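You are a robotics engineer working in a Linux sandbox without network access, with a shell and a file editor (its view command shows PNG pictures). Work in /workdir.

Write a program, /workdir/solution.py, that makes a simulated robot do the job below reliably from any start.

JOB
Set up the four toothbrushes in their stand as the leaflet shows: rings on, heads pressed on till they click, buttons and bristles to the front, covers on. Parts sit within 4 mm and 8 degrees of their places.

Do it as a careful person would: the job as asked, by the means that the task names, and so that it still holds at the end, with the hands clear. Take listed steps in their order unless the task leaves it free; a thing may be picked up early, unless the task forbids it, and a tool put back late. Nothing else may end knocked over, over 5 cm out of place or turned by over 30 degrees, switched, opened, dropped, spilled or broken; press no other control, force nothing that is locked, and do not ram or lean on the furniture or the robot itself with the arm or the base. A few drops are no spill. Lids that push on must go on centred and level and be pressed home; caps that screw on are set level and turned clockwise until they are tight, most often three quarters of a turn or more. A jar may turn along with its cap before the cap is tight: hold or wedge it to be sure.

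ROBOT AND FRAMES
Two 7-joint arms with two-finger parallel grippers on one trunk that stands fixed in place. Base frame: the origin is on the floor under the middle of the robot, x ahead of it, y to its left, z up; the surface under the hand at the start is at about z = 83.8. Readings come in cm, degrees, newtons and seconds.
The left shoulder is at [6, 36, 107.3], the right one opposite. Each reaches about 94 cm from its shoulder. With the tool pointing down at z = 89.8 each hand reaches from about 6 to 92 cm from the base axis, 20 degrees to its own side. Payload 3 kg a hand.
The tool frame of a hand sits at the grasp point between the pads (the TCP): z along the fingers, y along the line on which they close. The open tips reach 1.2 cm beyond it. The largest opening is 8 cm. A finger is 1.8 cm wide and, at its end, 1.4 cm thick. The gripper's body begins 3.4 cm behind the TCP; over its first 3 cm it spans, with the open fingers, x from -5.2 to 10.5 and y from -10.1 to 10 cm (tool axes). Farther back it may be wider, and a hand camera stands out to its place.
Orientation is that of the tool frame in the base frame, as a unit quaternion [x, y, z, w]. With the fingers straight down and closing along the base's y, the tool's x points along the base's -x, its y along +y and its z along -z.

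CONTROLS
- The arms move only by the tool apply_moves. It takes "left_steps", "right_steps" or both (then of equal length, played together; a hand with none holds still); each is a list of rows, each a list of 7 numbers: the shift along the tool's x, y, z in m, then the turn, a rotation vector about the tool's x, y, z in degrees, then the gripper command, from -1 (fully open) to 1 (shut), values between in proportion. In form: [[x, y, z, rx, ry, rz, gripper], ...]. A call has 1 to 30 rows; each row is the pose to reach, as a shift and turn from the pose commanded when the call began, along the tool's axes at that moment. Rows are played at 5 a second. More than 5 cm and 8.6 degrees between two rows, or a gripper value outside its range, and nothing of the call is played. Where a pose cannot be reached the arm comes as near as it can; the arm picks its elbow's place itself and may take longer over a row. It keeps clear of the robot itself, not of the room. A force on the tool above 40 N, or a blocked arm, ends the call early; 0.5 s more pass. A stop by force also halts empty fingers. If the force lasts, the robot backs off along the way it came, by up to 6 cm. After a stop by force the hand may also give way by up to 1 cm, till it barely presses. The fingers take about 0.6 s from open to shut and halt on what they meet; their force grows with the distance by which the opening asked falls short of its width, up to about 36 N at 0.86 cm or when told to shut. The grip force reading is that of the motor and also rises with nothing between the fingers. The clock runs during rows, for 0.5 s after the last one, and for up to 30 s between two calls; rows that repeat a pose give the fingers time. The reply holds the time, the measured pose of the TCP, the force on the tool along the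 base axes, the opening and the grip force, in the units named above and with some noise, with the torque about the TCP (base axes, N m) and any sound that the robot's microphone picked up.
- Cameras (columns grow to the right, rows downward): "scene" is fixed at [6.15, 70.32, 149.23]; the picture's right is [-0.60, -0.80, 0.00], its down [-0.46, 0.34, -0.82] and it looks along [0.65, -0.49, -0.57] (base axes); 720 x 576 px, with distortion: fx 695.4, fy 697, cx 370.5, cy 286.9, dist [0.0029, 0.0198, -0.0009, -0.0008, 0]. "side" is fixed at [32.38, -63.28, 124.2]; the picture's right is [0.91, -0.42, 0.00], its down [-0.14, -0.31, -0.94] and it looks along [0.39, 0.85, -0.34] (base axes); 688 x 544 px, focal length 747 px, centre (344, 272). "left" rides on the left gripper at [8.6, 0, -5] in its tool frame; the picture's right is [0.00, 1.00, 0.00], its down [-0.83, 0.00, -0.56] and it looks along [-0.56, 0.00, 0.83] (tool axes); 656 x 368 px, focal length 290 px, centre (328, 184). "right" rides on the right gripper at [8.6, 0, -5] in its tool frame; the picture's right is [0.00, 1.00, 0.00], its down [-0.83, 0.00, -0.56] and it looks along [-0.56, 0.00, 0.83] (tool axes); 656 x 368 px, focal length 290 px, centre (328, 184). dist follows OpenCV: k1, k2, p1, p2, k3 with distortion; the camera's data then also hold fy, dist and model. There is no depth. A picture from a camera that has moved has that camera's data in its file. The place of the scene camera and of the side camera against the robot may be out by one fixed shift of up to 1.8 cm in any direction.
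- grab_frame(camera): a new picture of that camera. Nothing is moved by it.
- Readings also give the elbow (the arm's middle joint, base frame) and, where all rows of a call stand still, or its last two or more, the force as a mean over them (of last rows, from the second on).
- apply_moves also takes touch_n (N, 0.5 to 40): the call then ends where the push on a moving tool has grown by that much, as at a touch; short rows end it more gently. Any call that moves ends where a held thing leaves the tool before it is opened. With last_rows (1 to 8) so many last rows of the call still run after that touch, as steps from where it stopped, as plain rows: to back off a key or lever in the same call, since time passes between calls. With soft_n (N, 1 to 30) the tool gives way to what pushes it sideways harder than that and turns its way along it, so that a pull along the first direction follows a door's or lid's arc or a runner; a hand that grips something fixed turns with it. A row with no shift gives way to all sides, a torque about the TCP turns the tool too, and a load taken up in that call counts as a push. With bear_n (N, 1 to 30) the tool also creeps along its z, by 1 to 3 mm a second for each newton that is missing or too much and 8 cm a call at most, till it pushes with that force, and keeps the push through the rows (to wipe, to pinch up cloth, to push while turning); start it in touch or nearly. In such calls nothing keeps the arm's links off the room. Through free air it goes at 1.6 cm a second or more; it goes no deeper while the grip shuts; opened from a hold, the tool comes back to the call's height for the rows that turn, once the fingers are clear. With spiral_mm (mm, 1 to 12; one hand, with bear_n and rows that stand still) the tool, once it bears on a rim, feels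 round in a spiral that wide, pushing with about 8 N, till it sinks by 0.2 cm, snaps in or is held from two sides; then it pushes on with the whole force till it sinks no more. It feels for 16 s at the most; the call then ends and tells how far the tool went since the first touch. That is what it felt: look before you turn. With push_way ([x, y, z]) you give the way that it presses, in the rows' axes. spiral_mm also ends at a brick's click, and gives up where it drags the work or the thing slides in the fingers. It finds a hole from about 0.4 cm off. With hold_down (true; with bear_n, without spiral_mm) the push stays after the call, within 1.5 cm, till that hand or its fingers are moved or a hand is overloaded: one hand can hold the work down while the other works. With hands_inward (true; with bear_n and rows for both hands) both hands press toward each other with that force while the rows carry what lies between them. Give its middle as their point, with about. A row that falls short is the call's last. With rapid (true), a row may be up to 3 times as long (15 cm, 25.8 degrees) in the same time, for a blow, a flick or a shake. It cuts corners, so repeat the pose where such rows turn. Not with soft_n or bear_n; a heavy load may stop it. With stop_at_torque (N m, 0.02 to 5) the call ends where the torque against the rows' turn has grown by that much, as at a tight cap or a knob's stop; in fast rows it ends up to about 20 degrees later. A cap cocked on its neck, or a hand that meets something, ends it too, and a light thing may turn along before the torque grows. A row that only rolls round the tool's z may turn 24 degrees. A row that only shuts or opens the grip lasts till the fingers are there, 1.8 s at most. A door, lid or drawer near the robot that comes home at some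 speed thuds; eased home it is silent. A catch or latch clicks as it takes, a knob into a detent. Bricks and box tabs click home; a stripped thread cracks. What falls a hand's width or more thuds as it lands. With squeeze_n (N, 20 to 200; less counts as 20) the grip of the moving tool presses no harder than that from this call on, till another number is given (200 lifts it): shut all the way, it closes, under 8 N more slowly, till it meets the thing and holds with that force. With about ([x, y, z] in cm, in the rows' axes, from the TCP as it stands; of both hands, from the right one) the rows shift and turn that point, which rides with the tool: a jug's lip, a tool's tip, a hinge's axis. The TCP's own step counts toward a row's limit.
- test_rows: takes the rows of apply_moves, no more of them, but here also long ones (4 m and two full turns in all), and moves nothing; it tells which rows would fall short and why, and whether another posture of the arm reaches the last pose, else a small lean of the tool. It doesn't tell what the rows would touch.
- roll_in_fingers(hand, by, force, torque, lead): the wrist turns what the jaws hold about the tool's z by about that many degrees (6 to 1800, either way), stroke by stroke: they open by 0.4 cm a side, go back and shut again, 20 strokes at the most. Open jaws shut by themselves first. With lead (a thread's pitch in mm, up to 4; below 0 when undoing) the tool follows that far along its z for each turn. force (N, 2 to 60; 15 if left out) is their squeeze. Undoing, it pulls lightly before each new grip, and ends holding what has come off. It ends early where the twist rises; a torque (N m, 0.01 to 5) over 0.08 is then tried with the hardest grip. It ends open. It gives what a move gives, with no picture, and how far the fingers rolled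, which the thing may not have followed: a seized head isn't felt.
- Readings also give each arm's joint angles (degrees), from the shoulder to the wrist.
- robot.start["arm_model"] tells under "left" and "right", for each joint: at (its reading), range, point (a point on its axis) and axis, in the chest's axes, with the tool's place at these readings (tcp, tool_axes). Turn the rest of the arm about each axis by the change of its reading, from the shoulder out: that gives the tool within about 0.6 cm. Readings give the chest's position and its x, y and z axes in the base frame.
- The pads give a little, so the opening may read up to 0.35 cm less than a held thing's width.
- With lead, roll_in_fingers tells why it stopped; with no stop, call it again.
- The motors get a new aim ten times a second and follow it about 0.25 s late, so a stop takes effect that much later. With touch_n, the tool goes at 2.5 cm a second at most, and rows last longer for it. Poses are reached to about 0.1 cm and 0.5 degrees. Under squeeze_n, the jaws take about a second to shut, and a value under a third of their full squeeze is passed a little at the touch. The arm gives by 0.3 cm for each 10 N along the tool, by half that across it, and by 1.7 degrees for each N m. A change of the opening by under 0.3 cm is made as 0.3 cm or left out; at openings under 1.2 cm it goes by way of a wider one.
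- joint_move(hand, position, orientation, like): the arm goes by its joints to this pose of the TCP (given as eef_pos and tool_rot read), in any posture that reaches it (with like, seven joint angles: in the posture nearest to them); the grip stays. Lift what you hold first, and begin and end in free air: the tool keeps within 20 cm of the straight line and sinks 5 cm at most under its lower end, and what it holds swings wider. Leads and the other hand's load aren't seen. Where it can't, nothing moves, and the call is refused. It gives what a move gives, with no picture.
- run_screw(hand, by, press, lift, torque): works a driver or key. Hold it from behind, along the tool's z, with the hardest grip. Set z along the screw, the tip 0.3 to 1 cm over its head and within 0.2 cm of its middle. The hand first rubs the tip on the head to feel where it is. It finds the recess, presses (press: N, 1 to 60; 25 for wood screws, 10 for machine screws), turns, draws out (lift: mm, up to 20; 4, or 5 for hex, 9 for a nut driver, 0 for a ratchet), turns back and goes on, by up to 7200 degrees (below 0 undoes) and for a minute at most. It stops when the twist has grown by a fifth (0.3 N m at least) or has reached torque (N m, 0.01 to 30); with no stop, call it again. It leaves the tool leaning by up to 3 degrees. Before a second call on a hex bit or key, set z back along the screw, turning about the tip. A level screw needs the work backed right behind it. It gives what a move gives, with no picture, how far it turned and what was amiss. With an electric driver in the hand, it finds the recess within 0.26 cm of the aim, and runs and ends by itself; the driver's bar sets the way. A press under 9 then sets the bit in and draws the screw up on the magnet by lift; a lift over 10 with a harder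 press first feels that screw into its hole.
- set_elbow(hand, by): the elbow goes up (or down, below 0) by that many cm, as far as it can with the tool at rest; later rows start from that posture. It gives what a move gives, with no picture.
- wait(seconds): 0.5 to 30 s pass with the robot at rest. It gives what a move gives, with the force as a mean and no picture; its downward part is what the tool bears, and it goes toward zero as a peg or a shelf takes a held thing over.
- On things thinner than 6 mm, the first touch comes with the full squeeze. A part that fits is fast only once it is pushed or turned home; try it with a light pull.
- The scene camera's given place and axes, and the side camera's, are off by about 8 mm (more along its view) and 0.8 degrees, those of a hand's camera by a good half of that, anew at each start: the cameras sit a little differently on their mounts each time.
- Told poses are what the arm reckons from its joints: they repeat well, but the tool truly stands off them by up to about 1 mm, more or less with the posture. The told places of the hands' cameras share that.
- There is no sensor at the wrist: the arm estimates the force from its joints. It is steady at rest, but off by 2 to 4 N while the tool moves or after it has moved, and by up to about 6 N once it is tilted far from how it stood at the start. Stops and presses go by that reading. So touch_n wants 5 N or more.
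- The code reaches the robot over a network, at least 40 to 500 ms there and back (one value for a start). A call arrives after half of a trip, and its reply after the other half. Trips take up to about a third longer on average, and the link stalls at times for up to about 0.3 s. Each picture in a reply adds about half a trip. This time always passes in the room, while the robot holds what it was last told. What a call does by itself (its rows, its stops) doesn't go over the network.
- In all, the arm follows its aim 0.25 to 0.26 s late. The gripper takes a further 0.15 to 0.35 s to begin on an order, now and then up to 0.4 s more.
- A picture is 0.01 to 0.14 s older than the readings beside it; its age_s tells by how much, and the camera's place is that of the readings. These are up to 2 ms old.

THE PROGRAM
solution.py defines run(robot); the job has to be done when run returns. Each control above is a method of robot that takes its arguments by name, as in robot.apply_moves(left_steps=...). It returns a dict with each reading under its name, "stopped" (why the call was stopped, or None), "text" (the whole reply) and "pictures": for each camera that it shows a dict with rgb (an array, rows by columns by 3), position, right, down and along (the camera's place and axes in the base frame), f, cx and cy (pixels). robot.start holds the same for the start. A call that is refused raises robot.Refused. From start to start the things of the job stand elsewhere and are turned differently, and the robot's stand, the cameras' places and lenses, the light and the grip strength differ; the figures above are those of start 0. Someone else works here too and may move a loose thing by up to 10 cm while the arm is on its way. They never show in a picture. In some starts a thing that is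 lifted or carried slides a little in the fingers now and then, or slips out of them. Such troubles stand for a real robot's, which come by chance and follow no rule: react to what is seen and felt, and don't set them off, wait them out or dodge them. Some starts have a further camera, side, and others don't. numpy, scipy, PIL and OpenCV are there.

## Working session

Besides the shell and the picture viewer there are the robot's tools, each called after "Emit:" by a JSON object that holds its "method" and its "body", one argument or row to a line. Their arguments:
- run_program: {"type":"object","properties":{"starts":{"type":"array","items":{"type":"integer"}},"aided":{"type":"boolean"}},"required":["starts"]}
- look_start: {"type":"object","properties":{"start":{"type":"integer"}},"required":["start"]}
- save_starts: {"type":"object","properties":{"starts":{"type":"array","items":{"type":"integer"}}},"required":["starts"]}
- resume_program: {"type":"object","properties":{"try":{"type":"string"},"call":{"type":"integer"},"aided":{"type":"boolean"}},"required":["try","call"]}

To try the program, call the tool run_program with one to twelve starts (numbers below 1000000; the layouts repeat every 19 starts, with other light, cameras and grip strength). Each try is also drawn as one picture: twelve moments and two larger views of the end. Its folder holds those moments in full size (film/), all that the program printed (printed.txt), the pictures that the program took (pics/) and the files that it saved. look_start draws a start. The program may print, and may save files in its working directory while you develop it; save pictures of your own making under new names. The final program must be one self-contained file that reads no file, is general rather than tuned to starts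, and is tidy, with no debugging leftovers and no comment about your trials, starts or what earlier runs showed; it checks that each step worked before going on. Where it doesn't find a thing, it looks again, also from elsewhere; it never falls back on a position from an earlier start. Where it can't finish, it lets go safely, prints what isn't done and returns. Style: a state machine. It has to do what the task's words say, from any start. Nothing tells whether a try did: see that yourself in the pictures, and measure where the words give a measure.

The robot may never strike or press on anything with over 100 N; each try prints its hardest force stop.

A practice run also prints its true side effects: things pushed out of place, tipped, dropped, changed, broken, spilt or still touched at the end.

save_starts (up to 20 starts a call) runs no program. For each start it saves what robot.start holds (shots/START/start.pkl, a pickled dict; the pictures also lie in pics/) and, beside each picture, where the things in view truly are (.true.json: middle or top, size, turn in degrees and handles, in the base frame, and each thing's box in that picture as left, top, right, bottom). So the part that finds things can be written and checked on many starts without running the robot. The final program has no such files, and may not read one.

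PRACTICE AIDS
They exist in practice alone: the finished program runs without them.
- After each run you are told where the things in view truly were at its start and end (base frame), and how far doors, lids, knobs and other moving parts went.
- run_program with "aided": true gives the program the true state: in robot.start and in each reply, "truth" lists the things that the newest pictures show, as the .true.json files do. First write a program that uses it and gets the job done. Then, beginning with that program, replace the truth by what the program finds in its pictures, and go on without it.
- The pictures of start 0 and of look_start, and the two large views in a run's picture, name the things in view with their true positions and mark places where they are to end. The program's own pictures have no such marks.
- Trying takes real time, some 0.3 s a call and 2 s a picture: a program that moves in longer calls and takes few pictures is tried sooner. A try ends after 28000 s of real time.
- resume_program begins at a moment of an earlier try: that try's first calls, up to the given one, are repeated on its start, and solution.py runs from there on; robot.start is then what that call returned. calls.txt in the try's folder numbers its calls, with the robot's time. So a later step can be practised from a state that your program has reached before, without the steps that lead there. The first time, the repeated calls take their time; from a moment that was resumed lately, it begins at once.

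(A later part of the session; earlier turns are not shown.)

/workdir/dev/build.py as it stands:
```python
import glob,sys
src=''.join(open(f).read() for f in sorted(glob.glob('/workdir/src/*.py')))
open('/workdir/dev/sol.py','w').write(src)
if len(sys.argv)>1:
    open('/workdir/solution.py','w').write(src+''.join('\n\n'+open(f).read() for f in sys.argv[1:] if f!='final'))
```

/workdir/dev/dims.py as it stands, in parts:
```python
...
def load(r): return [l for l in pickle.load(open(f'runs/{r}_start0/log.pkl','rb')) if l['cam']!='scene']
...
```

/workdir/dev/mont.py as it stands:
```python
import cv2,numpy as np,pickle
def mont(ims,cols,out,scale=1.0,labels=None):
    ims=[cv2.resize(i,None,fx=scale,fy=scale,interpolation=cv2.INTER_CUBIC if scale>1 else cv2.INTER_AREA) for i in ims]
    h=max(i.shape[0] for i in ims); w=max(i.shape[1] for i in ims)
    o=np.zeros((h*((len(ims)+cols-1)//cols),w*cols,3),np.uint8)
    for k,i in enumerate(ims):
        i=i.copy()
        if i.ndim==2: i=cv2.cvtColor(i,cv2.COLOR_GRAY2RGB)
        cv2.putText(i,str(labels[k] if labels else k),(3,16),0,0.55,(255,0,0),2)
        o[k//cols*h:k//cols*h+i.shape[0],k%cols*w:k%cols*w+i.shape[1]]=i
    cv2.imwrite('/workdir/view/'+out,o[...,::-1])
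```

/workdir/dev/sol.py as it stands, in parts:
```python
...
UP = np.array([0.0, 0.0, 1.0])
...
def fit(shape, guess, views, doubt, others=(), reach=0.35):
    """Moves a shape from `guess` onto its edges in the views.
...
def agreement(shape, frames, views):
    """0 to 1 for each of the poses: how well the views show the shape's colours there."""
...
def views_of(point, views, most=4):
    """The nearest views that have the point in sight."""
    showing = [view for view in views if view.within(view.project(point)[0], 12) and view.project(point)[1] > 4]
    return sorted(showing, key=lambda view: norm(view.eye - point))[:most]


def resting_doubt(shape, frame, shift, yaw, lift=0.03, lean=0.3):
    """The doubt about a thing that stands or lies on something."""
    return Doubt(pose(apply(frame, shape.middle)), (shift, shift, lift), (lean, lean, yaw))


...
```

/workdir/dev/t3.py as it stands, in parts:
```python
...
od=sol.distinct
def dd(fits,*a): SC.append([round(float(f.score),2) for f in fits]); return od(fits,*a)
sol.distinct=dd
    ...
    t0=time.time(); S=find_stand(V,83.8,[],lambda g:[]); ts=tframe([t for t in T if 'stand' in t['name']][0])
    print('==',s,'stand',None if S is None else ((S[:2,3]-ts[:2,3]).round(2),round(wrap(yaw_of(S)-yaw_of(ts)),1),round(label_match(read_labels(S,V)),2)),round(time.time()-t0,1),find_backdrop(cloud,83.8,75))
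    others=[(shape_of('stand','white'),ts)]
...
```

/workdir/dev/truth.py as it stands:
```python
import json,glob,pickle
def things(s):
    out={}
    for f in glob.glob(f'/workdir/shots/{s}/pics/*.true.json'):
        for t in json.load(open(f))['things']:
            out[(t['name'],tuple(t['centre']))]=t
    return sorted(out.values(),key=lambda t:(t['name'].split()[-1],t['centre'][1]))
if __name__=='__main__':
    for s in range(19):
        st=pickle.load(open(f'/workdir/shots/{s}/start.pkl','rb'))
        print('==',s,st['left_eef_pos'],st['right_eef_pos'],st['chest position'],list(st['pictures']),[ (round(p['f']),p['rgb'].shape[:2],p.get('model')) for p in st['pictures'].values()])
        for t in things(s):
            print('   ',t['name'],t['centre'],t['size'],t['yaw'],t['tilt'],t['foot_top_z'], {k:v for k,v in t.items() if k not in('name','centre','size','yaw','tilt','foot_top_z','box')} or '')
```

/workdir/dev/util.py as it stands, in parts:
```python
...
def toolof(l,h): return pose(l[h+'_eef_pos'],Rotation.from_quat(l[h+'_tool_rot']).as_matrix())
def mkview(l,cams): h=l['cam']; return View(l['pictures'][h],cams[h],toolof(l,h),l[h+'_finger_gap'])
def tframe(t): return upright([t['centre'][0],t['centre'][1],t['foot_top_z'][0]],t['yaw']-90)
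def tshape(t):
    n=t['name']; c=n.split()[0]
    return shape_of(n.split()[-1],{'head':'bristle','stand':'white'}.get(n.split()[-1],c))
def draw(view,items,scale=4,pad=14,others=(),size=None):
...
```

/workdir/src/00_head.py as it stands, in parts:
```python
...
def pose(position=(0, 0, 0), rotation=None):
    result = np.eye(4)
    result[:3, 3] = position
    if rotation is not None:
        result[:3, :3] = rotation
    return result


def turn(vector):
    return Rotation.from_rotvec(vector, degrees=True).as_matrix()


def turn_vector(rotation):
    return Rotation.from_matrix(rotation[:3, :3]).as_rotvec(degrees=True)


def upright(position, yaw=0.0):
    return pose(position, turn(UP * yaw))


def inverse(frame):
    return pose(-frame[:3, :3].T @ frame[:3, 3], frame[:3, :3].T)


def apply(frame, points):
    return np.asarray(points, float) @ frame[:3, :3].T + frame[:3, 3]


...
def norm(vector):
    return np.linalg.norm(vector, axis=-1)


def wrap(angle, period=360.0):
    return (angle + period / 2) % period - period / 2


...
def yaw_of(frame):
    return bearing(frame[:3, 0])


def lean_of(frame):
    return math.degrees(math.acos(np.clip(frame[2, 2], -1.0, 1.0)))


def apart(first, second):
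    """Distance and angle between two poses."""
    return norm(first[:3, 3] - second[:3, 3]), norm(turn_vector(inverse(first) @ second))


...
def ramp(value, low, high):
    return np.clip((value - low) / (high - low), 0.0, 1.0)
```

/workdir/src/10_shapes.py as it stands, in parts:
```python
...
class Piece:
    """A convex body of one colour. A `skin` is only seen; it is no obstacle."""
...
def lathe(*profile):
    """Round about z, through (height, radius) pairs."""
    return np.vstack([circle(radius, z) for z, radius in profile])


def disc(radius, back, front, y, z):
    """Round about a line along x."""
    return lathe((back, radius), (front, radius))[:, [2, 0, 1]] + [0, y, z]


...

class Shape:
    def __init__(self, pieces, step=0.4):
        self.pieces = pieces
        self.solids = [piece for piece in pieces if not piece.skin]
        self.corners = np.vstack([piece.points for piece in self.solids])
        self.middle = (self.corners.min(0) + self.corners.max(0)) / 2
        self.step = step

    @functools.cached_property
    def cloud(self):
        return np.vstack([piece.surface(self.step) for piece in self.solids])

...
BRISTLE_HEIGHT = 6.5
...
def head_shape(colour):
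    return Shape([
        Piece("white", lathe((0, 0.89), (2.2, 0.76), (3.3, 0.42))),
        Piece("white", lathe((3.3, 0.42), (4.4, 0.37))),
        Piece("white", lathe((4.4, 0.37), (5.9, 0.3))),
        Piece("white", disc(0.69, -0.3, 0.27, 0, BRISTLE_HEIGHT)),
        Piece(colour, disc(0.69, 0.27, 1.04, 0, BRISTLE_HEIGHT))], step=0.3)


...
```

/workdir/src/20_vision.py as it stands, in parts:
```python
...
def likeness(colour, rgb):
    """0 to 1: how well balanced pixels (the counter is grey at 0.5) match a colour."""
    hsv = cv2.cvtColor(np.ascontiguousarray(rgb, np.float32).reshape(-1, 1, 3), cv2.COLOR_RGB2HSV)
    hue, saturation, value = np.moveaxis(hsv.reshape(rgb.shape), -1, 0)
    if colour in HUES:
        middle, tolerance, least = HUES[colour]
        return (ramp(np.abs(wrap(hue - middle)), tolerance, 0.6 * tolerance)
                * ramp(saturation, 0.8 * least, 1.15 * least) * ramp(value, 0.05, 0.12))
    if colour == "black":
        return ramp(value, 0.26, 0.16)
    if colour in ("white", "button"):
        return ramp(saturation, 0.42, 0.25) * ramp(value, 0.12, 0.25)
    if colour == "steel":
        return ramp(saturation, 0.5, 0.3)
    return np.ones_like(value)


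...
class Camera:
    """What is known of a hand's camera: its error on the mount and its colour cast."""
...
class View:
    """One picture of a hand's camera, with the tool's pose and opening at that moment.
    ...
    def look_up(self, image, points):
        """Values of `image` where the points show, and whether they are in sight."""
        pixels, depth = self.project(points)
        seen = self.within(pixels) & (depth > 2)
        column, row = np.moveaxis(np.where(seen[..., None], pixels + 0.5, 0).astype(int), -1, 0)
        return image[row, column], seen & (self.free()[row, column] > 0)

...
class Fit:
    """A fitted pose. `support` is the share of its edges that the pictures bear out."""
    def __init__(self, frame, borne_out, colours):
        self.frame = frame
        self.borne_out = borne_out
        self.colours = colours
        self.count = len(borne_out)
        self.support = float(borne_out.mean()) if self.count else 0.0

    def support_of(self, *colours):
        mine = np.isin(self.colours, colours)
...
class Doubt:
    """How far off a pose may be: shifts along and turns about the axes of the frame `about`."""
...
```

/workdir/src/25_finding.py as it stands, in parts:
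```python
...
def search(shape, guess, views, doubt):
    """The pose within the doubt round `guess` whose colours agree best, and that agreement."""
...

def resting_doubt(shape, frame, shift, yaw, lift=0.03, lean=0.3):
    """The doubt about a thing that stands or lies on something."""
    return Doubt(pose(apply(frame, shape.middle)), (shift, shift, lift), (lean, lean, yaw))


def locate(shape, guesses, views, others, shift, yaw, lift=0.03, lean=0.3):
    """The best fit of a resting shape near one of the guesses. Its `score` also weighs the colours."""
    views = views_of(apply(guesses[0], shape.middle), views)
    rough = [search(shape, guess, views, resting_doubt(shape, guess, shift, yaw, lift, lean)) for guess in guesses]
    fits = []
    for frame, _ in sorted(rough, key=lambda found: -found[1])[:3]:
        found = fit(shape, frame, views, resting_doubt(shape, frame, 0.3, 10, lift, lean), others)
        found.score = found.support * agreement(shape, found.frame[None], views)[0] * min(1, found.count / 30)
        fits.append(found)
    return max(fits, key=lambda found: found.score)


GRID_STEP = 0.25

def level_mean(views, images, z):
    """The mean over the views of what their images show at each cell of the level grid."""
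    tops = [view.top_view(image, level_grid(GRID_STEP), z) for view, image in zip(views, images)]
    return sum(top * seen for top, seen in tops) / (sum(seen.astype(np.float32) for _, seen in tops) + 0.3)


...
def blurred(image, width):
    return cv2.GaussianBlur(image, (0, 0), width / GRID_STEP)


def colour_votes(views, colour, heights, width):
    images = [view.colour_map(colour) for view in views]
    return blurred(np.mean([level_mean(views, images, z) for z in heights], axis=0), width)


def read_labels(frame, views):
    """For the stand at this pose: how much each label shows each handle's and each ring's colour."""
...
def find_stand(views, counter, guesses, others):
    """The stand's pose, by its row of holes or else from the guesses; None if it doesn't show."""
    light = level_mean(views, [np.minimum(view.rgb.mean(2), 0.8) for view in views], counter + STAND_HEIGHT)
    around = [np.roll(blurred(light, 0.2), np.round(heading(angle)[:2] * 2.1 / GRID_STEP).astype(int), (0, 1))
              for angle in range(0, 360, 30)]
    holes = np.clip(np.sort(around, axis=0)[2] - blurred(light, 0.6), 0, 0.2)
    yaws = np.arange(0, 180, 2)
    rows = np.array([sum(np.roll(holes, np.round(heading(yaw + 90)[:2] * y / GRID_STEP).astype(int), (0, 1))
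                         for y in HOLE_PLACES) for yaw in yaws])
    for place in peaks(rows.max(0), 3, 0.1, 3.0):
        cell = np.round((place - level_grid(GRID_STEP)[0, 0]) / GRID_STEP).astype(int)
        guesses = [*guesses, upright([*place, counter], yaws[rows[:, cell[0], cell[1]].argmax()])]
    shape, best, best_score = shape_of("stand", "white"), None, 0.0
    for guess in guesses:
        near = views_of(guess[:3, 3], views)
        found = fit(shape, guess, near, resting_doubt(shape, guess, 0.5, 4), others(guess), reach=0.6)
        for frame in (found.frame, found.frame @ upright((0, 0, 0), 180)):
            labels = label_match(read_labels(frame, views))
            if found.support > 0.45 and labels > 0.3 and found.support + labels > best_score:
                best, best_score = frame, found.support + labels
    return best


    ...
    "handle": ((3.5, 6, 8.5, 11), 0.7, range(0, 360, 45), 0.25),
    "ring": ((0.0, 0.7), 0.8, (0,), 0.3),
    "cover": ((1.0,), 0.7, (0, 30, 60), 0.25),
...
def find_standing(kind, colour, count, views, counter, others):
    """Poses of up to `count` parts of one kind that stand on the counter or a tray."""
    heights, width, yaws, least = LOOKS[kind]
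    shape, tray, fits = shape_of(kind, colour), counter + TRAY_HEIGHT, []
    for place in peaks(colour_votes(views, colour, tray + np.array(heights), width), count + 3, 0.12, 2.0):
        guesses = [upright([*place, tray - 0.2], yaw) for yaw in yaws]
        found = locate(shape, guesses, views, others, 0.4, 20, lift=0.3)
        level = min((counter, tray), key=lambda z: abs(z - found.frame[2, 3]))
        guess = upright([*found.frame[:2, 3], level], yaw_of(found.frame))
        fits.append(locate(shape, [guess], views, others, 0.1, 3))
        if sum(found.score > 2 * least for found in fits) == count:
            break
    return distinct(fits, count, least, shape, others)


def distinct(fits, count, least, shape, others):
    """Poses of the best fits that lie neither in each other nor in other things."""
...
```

```bash
cd /workdir && cat > dev/t4.py <<'EOF'
import sys; sys.path.insert(0,'/workdir/dev')
from util import *
from truth import things
D=pickle.load(open('dev/prep.pkl','rb')); ims=[]
for s,name,i in((17,'head',1),(18,'head',2),(15,'head',2),(18,'pink',0),(5,'black',0)):
    cams,free,cloud=D[s]; t=[t for t in things(s) if name in t['name']][i]
    L=pickle.load(open(f'runs/005_start{s}/log.pkl','rb')); V=[mkview(l,cams) for l in L]
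    sh,f=tshape(t),tframe(t); vs=views_of(apply(f,sh.middle),V)
    r=fit(sh,f,vs,resting_doubt(sh,f,.3,10)); print(s,name,round(r.support,2),agreement(sh,r.frame[None],vs))
    row=[draw(v,[(sh,r.frame)],size=200) for v in vs]; ims+=row+[np.zeros((9,9,3),np.uint8)]*(4-len(row))
mont(ims,8,'a.png')
for s in D:
    cams,free,cloud=D[s]; L=pickle.load(open(f'runs/005_start{s}/log.pkl','rb')); V=[mkview(l,cams) for l in L]
    o=[]
    for t in things(s):
        if 'handle' not in t['name']: continue
        sh,f=tshape(t),tframe(t); vs=views_of(apply(f,sh.middle),V); f=fit(sh,f,vs,resting_doubt(sh,f,.3,10)).frame; v=vs[0]
        hsv=cv2.cvtColor(v.rgb,cv2.COLOR_RGB2HSV)
        g=lambda p:v.look_up(hsv,apply(f,[p]))[0][0]
        a,b=g([1.38,0,8.7]),g([1.33,0,7.4]); o.append(f"{t['name'][:4]} {a[0]:.0f} {a[1]:.2f} {a[2]:.2f}/{b[0]:.0f} {b[1]:.2f} {b[2]:.2f}")
    print(s,' | '.join(sorted(o)))
EOF
python dev/t4.py
```

```text
17 head 0.83 [0.746]
18 head 0.84 [0.807]
15 head 0.92 [0.829]
18 pink 0.69 [0.763]
5 black 0.69 [0.662]
1 blac 35 0.11 0.44/34 0.43 0.06 | pink 34 0.05 0.47/341 0.48 0.48 | purp 34 0.08 0.53/287 0.62 0.29 | teal 37 0.10 0.48/170 0.71 0.24
2 blac 34 0.10 0.49/29 0.33 0.09 | pink 37 0.08 0.51/341 0.40 0.55 | purp 36 0.11 0.51/282 0.69 0.34 | teal 32 0.10 0.51/171 0.72 0.32
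5 blac 44 0.07 0.51/40 0.18 0.07 | pink 29 0.14 0.42/346 0.48 0.44 | purp 36 0.12 0.49/284 0.66 0.31 | teal 34 0.18 0.46/166 0.63 0.29
9 blac 35 0.13 0.45/33 0.63 0.06 | pink 39 0.07 0.52/345 0.47 0.52 | purp 40 0.14 0.51/293 0.63 0.29 | teal 29 0.13 0.51/165 0.68 0.27
12 blac 38 0.09 0.47/42 0.31 0.06 | pink 35 0.09 0.44/341 0.49 0.41 | purp 37 0.14 0.48/285 0.68 0.30 | teal 37 0.10 0.48/168 0.69 0.27
15 blac 39 0.10 0.48/30 0.61 0.07 | pink 29 0.04 0.56/341 0.40 0.54 | purp 41 0.12 0.50/285 0.67 0.33 | teal 36 0.10 0.49/168 0.63 0.32
17 blac 28 0.08 0.44/46 0.25 0.06 | pink 37 0.08 0.40/341 0.49 0.40 | purp 46 0.12 0.47/280 0.73 0.32 | teal 24 0.11 0.46/173 0.73 0.29
18 blac 45 0.10 0.45/31 0.48 0.07 | pink 28 0.08 0.47/342 0.41 0.48 | purp 45 0.11 0.48/282 0.68 0.32 | teal 37 0.11 0.47/170 0.65 0.31
```

View /workdir/view/a.png

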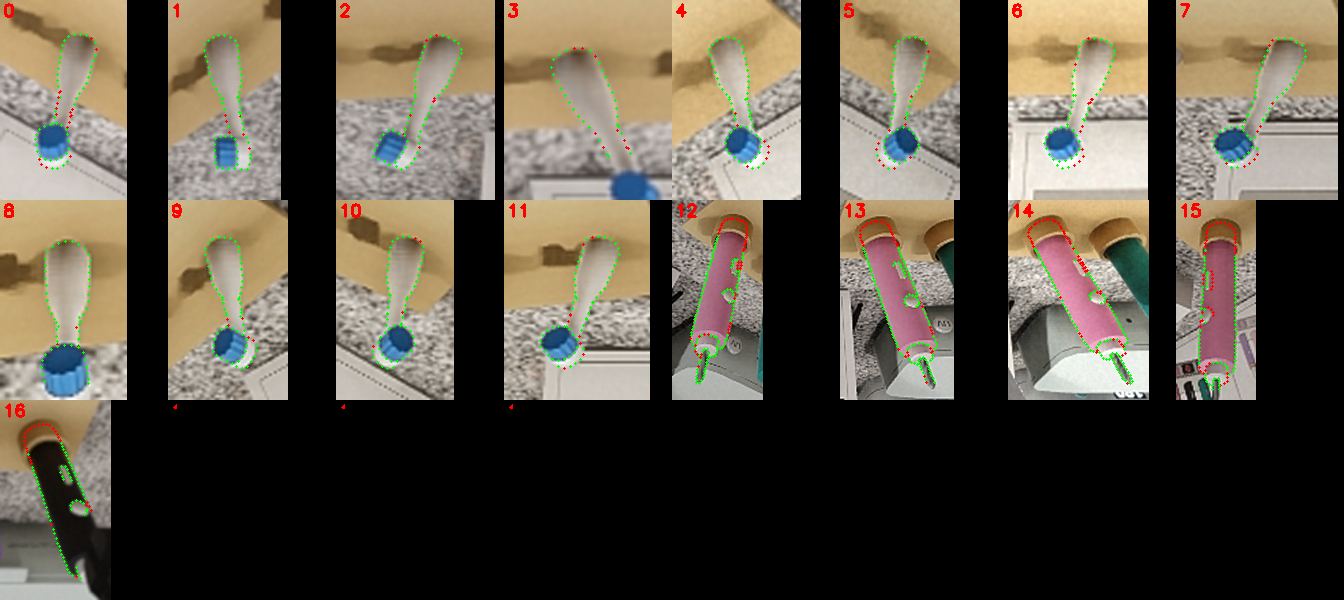

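```bash
cd /workdir && python - <<'EOF'
p='src/20_vision.py'; s=open(p).read()
s=s.replace('''    if colour in ("white", "button"):
        return''','''    if colour == "button":
        return ramp(saturation, 0.34, 0.22) * ramp(value, 0.2, 0.32)
    if colour == "white":
        return''')
open(p,'w').write(s)
p='src/10_shapes.py'; s=open(p).read()
s=s.replace('''class Shape:
    def __init__''','''class Shape:
    """Pieces; the first is the one by whose colour the thing is found."""

    def __init__''')
s=s.replace('''        self.middle = (self.corners.min(0) + self.corners.max(0)) / 2
''','''        self.middle = (self.corners.min(0) + self.corners.max(0)) / 2
        self.core = pieces[0].middle
''')
s=s.replace('''        Piece("white", lathe((0, 0.89), (2.2, 0.76), (3.3, 0.42))),''','''        Piece(colour, disc(0.69, 0.27, 1.04, 0, BRISTLE_HEIGHT)),
        Piece("white", lathe((0, 0.89), (2.2, 0.76), (3.3, 0.42))),''')
s=s.replace('''        Piece("white", disc(0.69, -0.3, 0.27, 0, BRISTLE_HEIGHT)),
        Piece(colour, disc(0.69, 0.27, 1.04, 0, BRISTLE_HEIGHT))], step=0.3)''','''        Piece("white", disc(0.69, -0.3, 0.27, 0, BRISTLE_HEIGHT))], step=0.3)''')
open(p,'w').write(s)
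p='src/25_finding.py'; s=open(p).read()
s=s.replace("Doubt(pose(apply(frame, shape.middle)), (shift","Doubt(pose(apply(frame, shape.core)), (shift")
a=s.index("def locate("); b=s.index("GRID_STEP = 0.25")
s=s[:a]+'''def locate(shape, guesses, views, others, doubt_at):
    """The best fit of a shape near one of the guesses; its `score` also weighs the colours.

    `doubt_at` gives the doubt about a guess.
    """
    views = views_of(apply(guesses[0], shape.core), views)
    rough = sorted((search(shape, guess, views, doubt_at(guess)) for guess in guesses), key=lambda found: -found[1])
    best = Fit(guesses[0], np.zeros(0), np.zeros(0, str))
    for frame, agreed in rough[:8]:
        if agreed > max(0.4, rough[0][1] - 0.07):
            doubt = doubt_at(frame)
            doubt.sizes = np.minimum(doubt.sizes, (0.3, 0.3, 0.3, 10, 10, 10))
            found = fit(shape, frame, views, doubt, others)
            found.score = found.support * agreement(shape, found.frame[None], views)[0] * min(1, found.count / 30)
            best = max(best, found, key=lambda found: found.score)
    return best


'''+s[b:]
s=s.replace('''    return blurred(np.mean([level_mean(views, images, z) for z in heights], axis=0), width)''','''    votes = np.prod([blurred(level_mean(views, images, z), width) for z in heights], axis=0) ** (1 / len(heights))
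    return votes - blurred(votes, 3.0)''')
s=s.replace('''        guesses = [upright([*place, tray - 0.2], yaw) for yaw in yaws]
        found = locate(shape, guesses, views, others, 0.4, 20, lift=0.3)
        level = min((counter, tray), key=lambda z: abs(z - found.frame[2, 3]))
        guess = upright([*found.frame[:2, 3], level], yaw_of(found.frame))
        fits.append(locate(shape, [guess], views, others, 0.1, 3))
        if sum(found.score > 2 * least for found in fits) == count:
            break
''','''        tries = []
        for level in (tray, counter):
            guesses = [upright([*place, level], yaw) @ pose(-shape.core * [1, 1, 0]) for yaw in yaws]
            tries.append(locate(shape, guesses, views, others, resting(shape, 0.4, 15)))
        fits.append(max(tries, key=lambda found: found.score))
        if len(distinct(fits, count, 1.6 * least, shape, others)) == count:
            break
''')
a=s.index("def resting_doubt("); b=s.index("def locate(")
s=s[:a]+'''def resting(shape, shift, yaw, lift=0.03, lean=0.3):
    """Gives the doubt about a pose of a thing that stands or lies on something."""
    return lambda frame: Doubt(pose(apply(frame, shape.core)), (shift, shift, lift), (lean, lean, yaw))


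'''+s[b:]
s=s.replace("resting_doubt(shape, guess, 0.5, 4)","resting(shape, 0.5, 4)(guess)")
s=s.replace('"ring": ((0.0, 0.7), 0.8','"ring": ((0.2,), 0.9').replace("count + 3, 0.12, 2.0","count + 5, 0.06, 2.0")
open(p,'w').write(s)
p='src/20_vision.py'; s=open(p).read()
s=s.replace('''        self.support = float(borne_out.mean()) if self.count else 0.0
''','''        self.support = float(borne_out.mean()) if self.count else 0.0
        self.score = 0.0
''')
open(p,'w').write(s)
EOF
python dev/build.py; sed -i "s/def dd(fits,\*a): SC.append/def dd(fits,*a):\n    if a[1]<0.31: SC.append/; s/for f in fits\]); return od/for f in fits])\n    return od/; s/,round(time.time()-t0,1),find_backdrop(cloud,83.8,75))/)/" dev/t3.py
export OMP_NUM_THREADS=1; python dev/t3.py 1 2 5 9 > /tmp/a.txt 2>&1 & python dev/t3.py 12 15 17 18 > /tmp/b.txt 2>&1; wait; cat /tmp/a.txt /tmp/b.txt | grep -v "cover\|==" | sed 's/-0.0 /0 /g; s/ 0.0 / 0 /g'
```

```text
   handle (-0.02 -0.02 0 -0) (-0.12 -0.07 0 1) (-0.08 -0.03 0 -2) (-0.15 -0.02 0 0) [[0.6], [0.61], [0.6], [0.58]] 9.9
   ring (-0.12 -0.03 0 -0) (-0.17 0.04 0.1 0) (-0.08 -0.07 0 0) (-0.11 -0.01 0 0) [[0.48], [0.58], [0.44, 0.0, 0.14], [0.71]] 1.9
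   head (-0.00 0.14 0 -1) (0.05 0.13 0 -1) (0.04 0.24 0 2) (-0.31 -6.45 0 30) [[0.78, 0.79, 0.79, 0.79]] 7.4
   handle (-0.08 -0.08 0.1 -1) (-0.13 -0.13 0.1 -1) (0.01 -0.13 0 -2) (-0.07 -0.12 0 -0) [[0.47], [0.65], [0.51], [0.48]] 9.1
   ring (-0.01 -0.15 0 0) (-0.01 -0.11 0 0) (0.03 -0.13 0 0) (-0.07 -0.17 0 0) [[0.47, 0.0, 0.49], [0.58], [0.41, 0.0, 0.22, 0.42], [0.64]] 2.1
   head (0.08 -0.16 0 -3) (0.11 -0.09 0 4) (0.25 -0.10 0 -1) (-0.28 -6.74 0 34) [[0.61, 0.64, 0.67, 0.65]] 7.5
   handle (0.07 -0.11 0 -1) (1.70 0.72 0 -63) (0.07 -0.06 0.1 0) (0.03 -0.08 0 -1) [[0.47], [0.39, 0.18, 0.19, 0.16, 0.1, 0.51], [0.52], [0.37, 0.37, 0.18, 0.27, 0.07, 0.05]] 21.1
   ring (0.06 -0.06 0 -0) (0.13 -0.04 0 0) (0.49 0.31 -0.8 -0) (0.10 -0.11 0 -0) [[0.42, 0.0, 0.09], [0.46, 0.0, 0.0, 0.46], [0.45, 0.0, 0.0, 0.0], [0.68]] 2.2
   head (-0.62 -6.61 0 30) (0.05 -0.03 0 2) (0.11 0.02 0 2) (0.07 -0.01 0 1) [[0.8, 0.7, 0.71, 0.78]] 7.6
   handle (0.15 0.20 0 -0) (-0.04 0.16 0 0) (0.14 0.14 0 -3) (0.13 0.19 0 1) [[0.53], [0.61], [0.49], [0.48]] 9.6
   ring (0.12 0.08 0 0) (0.11 0.10 0 0) (0.03 0.06 0 0) (0.12 0.08 0 -0) [[0.46, 0.0, 0.21], [0.54], [0.44, 0.22], [0.68]] 1.8
   head (0.06 0.04 0 1) (0.08 -0.06 0 1) (0.72 -6.64 0 29) (0.14 0.00 0 1) [[0.73, 0.7, 0.72, 0.75]] 6.9
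   handle (-0.09 0.02 0 0) (0.75 0.52 -0.8 -2) (-0.09 0.02 0 2) (-0.16 0.02 0 0) [[0.59], [0.62], [0.5], [0.47]] 8.7
   ring (-0.14 0.09 0 0) (-0.08 0.02 0 -0) (-0.09 0.07 0 0) (-0.12 -0.00 0 -0) [[0.4, 0.0, 0.0, 0.0], [0.54], [0.49], [0.59]] 1.7
   head (-0.03 -0.23 0 -1) (-0.41 -6.83 0 29) (0.20 -0.07 -0.1 -2) (0.02 -0.03 0 2) [[0.63, 0.7, 0.57, 0.72]] 7.4
   handle (-0.01 -0.16 0 1) (-0.14 -0.09 0 1) (0.01 -0.18 0 -1) (-0.09 -0.14 0 1) [[0.56], [0.6], [0.52], [0.5]] 9.5
   ring (-0.07 -0.15 0 0) (-0.07 -0.12 0.1 -0) (-0.02 -0.12 0 -0) (-0.06 -0.13 0 0) [[0.53], [0.43, 0.0, 0.19, 0.0, 0.4, 0.42], [0.49], [0.61]] 2.1
   head (0.15 -0.08 0 0) (1.18 -6.61 0 28) (0.15 0.05 0 4) (0.12 -0.05 0 2) [[0.67, 0.74, 0.71, 0.7]] 7.0
   handle (0.00 -0.10 0 -0) (-0.09 -0.12 0 -1) (0.01 -0.09 0 -0) (-0.06 -0.10 0 -0) [[0.57], [0.63], [0.6], [0.55]] 9.7
   ring (-0.09 -0.11 0 -0) (-0.04 -0.17 0 -0) (-0.02 -0.12 0 0) (-0.02 -0.19 0 -0) [[0.45, 0.0, 0.21, 0.46], [0.62], [0.46, 0.0, 0.14, 0.07], [0.7]] 2.3
   head (0.12 -0.01 0 1) (0.10 -0.06 0 -1) (0.62 -6.66 0 34) (0.11 0.02 0 2) [[0.73, 0.72, 0.7, 0.62]] 7.5
   handle (-0.06 -0.14 0 1) (-0.02 -0.11 0 -1) (0.01 -0.18 0 -2) (0.02 -0.14 0 0) [[0.58], [0.64], [0.54], [0.56]] 9.9
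   ring (-0.06 -0.17 0 -0) (0.03 -0.14 0 -0) (0.00 -0.18 0 -0) (-0.03 -0.17 0 0) [[0.5], [0.62], [0.44, 0.0, 0.15, 0.33], [0.33, 0.65]] 2.1
   head (0.06 -0.11 0 4) (-0.00 -0.22 0 -2) (0.07 -6.82 0 31) (0.04 -0.22 0 -3) [[0.69, 0.72, 0.71, 0.75]] 6.6
```

```bash
cd /workdir
cat > src/30_arm.py <<'EOF'


# --------------------------------------------------------------------------- arms

class Setback(Exception):
    """A step didn't go as planned."""


UPPER_ARM, FOREARM, WRIST_OFFSET, HAND_LENGTH = 32.66, 39.28, 8.8, 21.04
LONGEST_STRETCH = 71.0
ROLL_RANGE = (-200.0, 110.0)


class Posture:
    """How an arm stands, elbow up, with its tool at a pose."""

    def __init__(self, shoulder, tool):
        along = tool[:3, 2]
        self.flange = tool[:3, 3] - HAND_LENGTH * along
        forearm = self.flange - shoulder
        for _ in range(3):
            outward = forearm - (forearm @ along) * along
            outward /= norm(outward)
            self.wrist = self.flange - WRIST_OFFSET * outward
            self.stretch = norm(self.wrist - shoulder)
            line = (self.wrist - shoulder) / self.stretch
            above = UP - line[2] * line
            run = min(UPPER_ARM, (UPPER_ARM ** 2 - FOREARM ** 2 + self.stretch ** 2) / (2 * self.stretch))
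            self.elbow = shoulder + run * line + math.sqrt(UPPER_ARM ** 2 - run ** 2) * above / norm(above)
            forearm = (self.wrist - self.elbow) / norm(self.wrist - self.elbow)
        self.across = np.cross(outward, along)
        self.roll = wrap(45 + math.degrees(math.atan2(-outward @ tool[:3, 1], -outward @ tool[:3, 0]))) - 45
        self.possible = (30 < self.stretch < LONGEST_STRETCH and ROLL_RANGE[0] < self.roll < ROLL_RANGE[1]
                         and -0.85 < forearm @ along < 0.9)

    def distance(self, points):
        """Least distance of the points from the forearm and the wrist."""
        least = np.inf
        for start, end in ((self.elbow, self.wrist + 7 * self.across), (self.elbow, self.wrist - 7 * self.across),
                           (self.wrist, self.flange)):
            share = np.clip((points - start) @ (end - start) / norm(end - start) ** 2, 0, 1)
            least = min(least, norm(points - start - share[:, None] * (end - start)).min(initial=np.inf) - 6.0)
        return least


def between(first, second, share):
    swing = turn_vector(second @ inverse(first))
    return pose(first[:3, 3] + share * (second[:3, 3] - first[:3, 3]), turn(share * swing) @ first[:3, :3])


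class Arm:
    """One arm, with its latest readings and its camera."""

    def __init__(self, robot, side, readings):
        self.robot = robot
        self.side = side
        self.readings = readings
        self.sign = 1 if side == "left" else -1
        self.shoulder = np.array(readings["chest position"]) + [6.0, 36.0 * self.sign, 0.0]
        self.camera = Camera()
        self.grip = 1 - self.gap / 4
        self.load = None
        self.in_hand = None

    @property
    def tool(self):
        rotation = Rotation.from_quat(self.readings[self.side + "_tool_rot"])
        return pose(self.readings[self.side + "_eef_pos"], rotation.as_matrix())

    @property
    def gap(self):
        return min(8.0, max(0.0, self.readings[self.side + "_finger_gap"]))

    @property
    def force(self):
        return np.array(self.readings[self.side + "_ft_force"])

    def rows(self, poses):
        steps = [inverse(self.tool) @ each for each in poses]
        return {self.side + "_steps": [[*map(float, step[:3, 3] / 100), *map(float, turn_vector(step)), self.grip]
                                       for step in steps]}

    def play(self, poses, **options):
        """Plays one row for each pose. Returns why the call stopped early, if it did."""
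        reply = self.robot.apply_moves(**self.rows(poses), **options)
        self.readings.update(reply, heard=reply.get("heard", ""))
        if self.load and self.gap < 0.3:
            raise Setback(f"the {self.load} slipped out of the fingers")
        return reply["stopped"]

    def follow(self, path, step=3.5):
        """Goes through the poses of a path, easing off at each of them."""
        poses = []
        for start, end in zip([self.tool, *path], path):
            distance, angle = apart(start, end)
            count = math.ceil(1.5 * max(distance / step, angle / 7.5, 0.1))
            poses += [between(start, end, (3 - 2 * i / count) * (i / count) ** 2) for i in range(1, count + 1)]
        poses.append(poses[-1])
        for first in range(0, len(poses), 29):
            part = poses[first:first + 29]
            stopped = self.play([between(self.tool, part[0], 0.5), *part] if first else part)
            if stopped or apart(self.tool, part[-1])[0] > 2:
                raise Setback(f"the {self.side} arm didn't get through: {stopped}")
        if any(np.greater(apart(self.tool, path[-1]), (0.12, 0.8))):
            self.play([path[-1]] * 2)

    def feel_towards(self, goal, force, step=0.35):
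        """Goes slowly to a pose. Returns whether it met something on the way."""
        count = int(np.clip(apart(self.tool, goal)[0] / step, 2, 28))
        poses = [between(self.tool, goal, min(1, i / count)) for i in range(1, count + 2)]
        return bool(self.play(poses, touch_n=force))

    def bear_down(self, force, rows, **options):
        down = [float(share) for share in -self.tool[2, :3]]
        self.play([self.tool] * rows, bear_n=force, push_way=down, **options)

    def open_to(self, gap):
        self.grip = 1 - gap / 4
        self.load = None
        self.play([self.tool] * 3)

    def shut(self):
        self.grip = 1.0
        self.play([self.tool] * 3)

    def held_body(self):
        return (self.load.shape, self.tool @ self.in_hand) if self.load else None

    def look(self):
        picture = self.robot.grab_frame(camera=self.side)["pictures"][self.side]
        return View(picture, self.camera, self.tool, self.gap, self.held_body())
EOF
python dev/build.py; python - <<'EOF'
import sys; sys.path.insert(0,'dev')
from util import *
st=pickle.load(open('shots/0/start.pkl','rb')); print({k:v for k,v in st['arm_model']['left'].items() if k!='joints'}); print(st['arm_model']['left'].get('joints',[])[:2])
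L=[l for r in('009_start0','010_start0','005_start9') for l in pickle.load(open(f'runs/{r}/log.pkl','rb')) if l['cam']!='scene']
for l in L[::4]:
    h=l['cam']; P=Posture(np.array([6,36*(1 if h=='left' else -1),107.3]),toolof(l,h)); q=l[h+'_joint angles']
    q4=26.8+math.degrees(math.acos(min(1,(P.stretch**2-32.66**2-39.28**2)/2/32.66/39.28)))
    print(h,round(lean_of(toolof(l,h)@pose((0,0,0),turn([180,0,0])))),'q4',q[3],round(q4),'q7',q[6],round(P.roll),'q5,6',q[4],q[5],'elbow',(P.elbow-l[h+'_elbow']).round(0),P.possible)
EOF
```

```text
{'at': [10.19, 3.77, 4.58, 100.25, -0.32, 75.99, 14.85], 'range': [[-164.0, 164.0], [-99.0, 99.0], [-164.0, 164.0], [6.0, 174.0], [-164.0, 164.0], [-33.0, 179.0], [-209.0, 119.0]], 'point': [[6.0, 36.0, 0.0], [6.0, 36.0, 0.0], [8.04, 35.63, 31.53], [16.0, 33.53, 30.99], [53.96, 23.53, 29.7], [53.96, 23.53, 29.7], [62.47, 21.27, 19.0]], 'axis': [[0.0, 0.0, -1.0], [0.1768, 0.9842, 0.0], [-0.0646, 0.0116, -0.9978], [0.2548, 0.967, -0.0053], [-0.9379, 0.2484, 0.242], [0.2561, 0.9667, 0.0001], [-0.0001, -0.0001, 1.0]], 'slides': [False, False, False, False, False, False, False], 'tcp': [62.47, 21.27, 9.0], 'tool_axes': [[-1.0, -0.0003, -0.0001], [-0.0003, 1.0, 0.0001], [0.0001, 0.0001, -1.0]]}
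[]
left 5 q4 67.4 67 q7 31.7 27 q5,6 -12.5 61.8 elbow [-1. -2.  0.] True
left 6 q4 98.9 99 q7 -26.4 -28 q5,6 -1.2 55.4 elbow [-0. -1.  0.] True
left 20 q4 109.3 110 q7 -66.8 -64 q5,6 19.8 47.7 elbow [-0. -1.  0.] True
left 28 q4 70.2 71 q7 13.8 7 q5,6 -15.1 32.6 elbow [-1. -2.  0.] True
left 29 q4 125.9 127 q7 -36.5 -31 q5,6 21.1 20.9 elbow [-0. -0.  0.] True
left 0 q4 98.9 99 q7 -20.7 -23 q5,6 -3.6 61.1 elbow [-0. -1.  0.] True
left 0 q4 89.7 89 q7 -25.8 -27 q5,6 -2.7 69.5 elbow [-0. -1.  0.] True
left 10 q4 88.5 89 q7 44.7 38 q5,6 -17.0 47.7 elbow [-2. -2.  0.] True
left 10 q4 107.1 107 q7 -25.7 -26 q5,6 3.2 49.7 elbow [-0. -1.  0.] True
left 20 q4 105.5 106 q7 88.0 83 q5,6 -24.0 60.8 elbow [-0. -1.  0.] True
left 0 q4 104.5 104 q7 -18.3 -17 q5,6 1.7 65.7 elbow [-0.  1.  0.] True
left 15 q4 106.7 107 q7 29.9 28 q5,6 -9.0 48.7 elbow [-0. -0.  0.] True
right 0 q4 87.0 87 q7 72.1 -73 q5,6 1.4 69.1 elbow [ 0. -0.  0.] True
```

```bash
cd /workdir && ls src dev runs | head -100 && wc -l src/*.py
```

```text
dev:
__pycache__
build.py
cal0.py
cal00.py
cal005.pkl
cams0.pkl
colstat.py
dims.py
lib0.py
lib1.py
mont.py
pr.sh
prep.pkl
prep.py
sol.py
t1.py
t2.py
t3.py
t4.py
truth.py
truth.txt
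try_cal.py
util.py

runs:
002_start0
003_start0
005_start1
005_start12
005_start15
005_start17
005_start18
005_start2
005_start5
005_start9
006_start0
007_start0
008_start0
009_start0
010_start0
011_start0

src:
00_head.py
10_shapes.py
20_vision.py
25_finding.py
30_arm.py
   95 src/00_head.py
  196 src/10_shapes.py
  384 src/20_vision.py
  188 src/25_finding.py
  131 src/30_arm.py
  994 total
```

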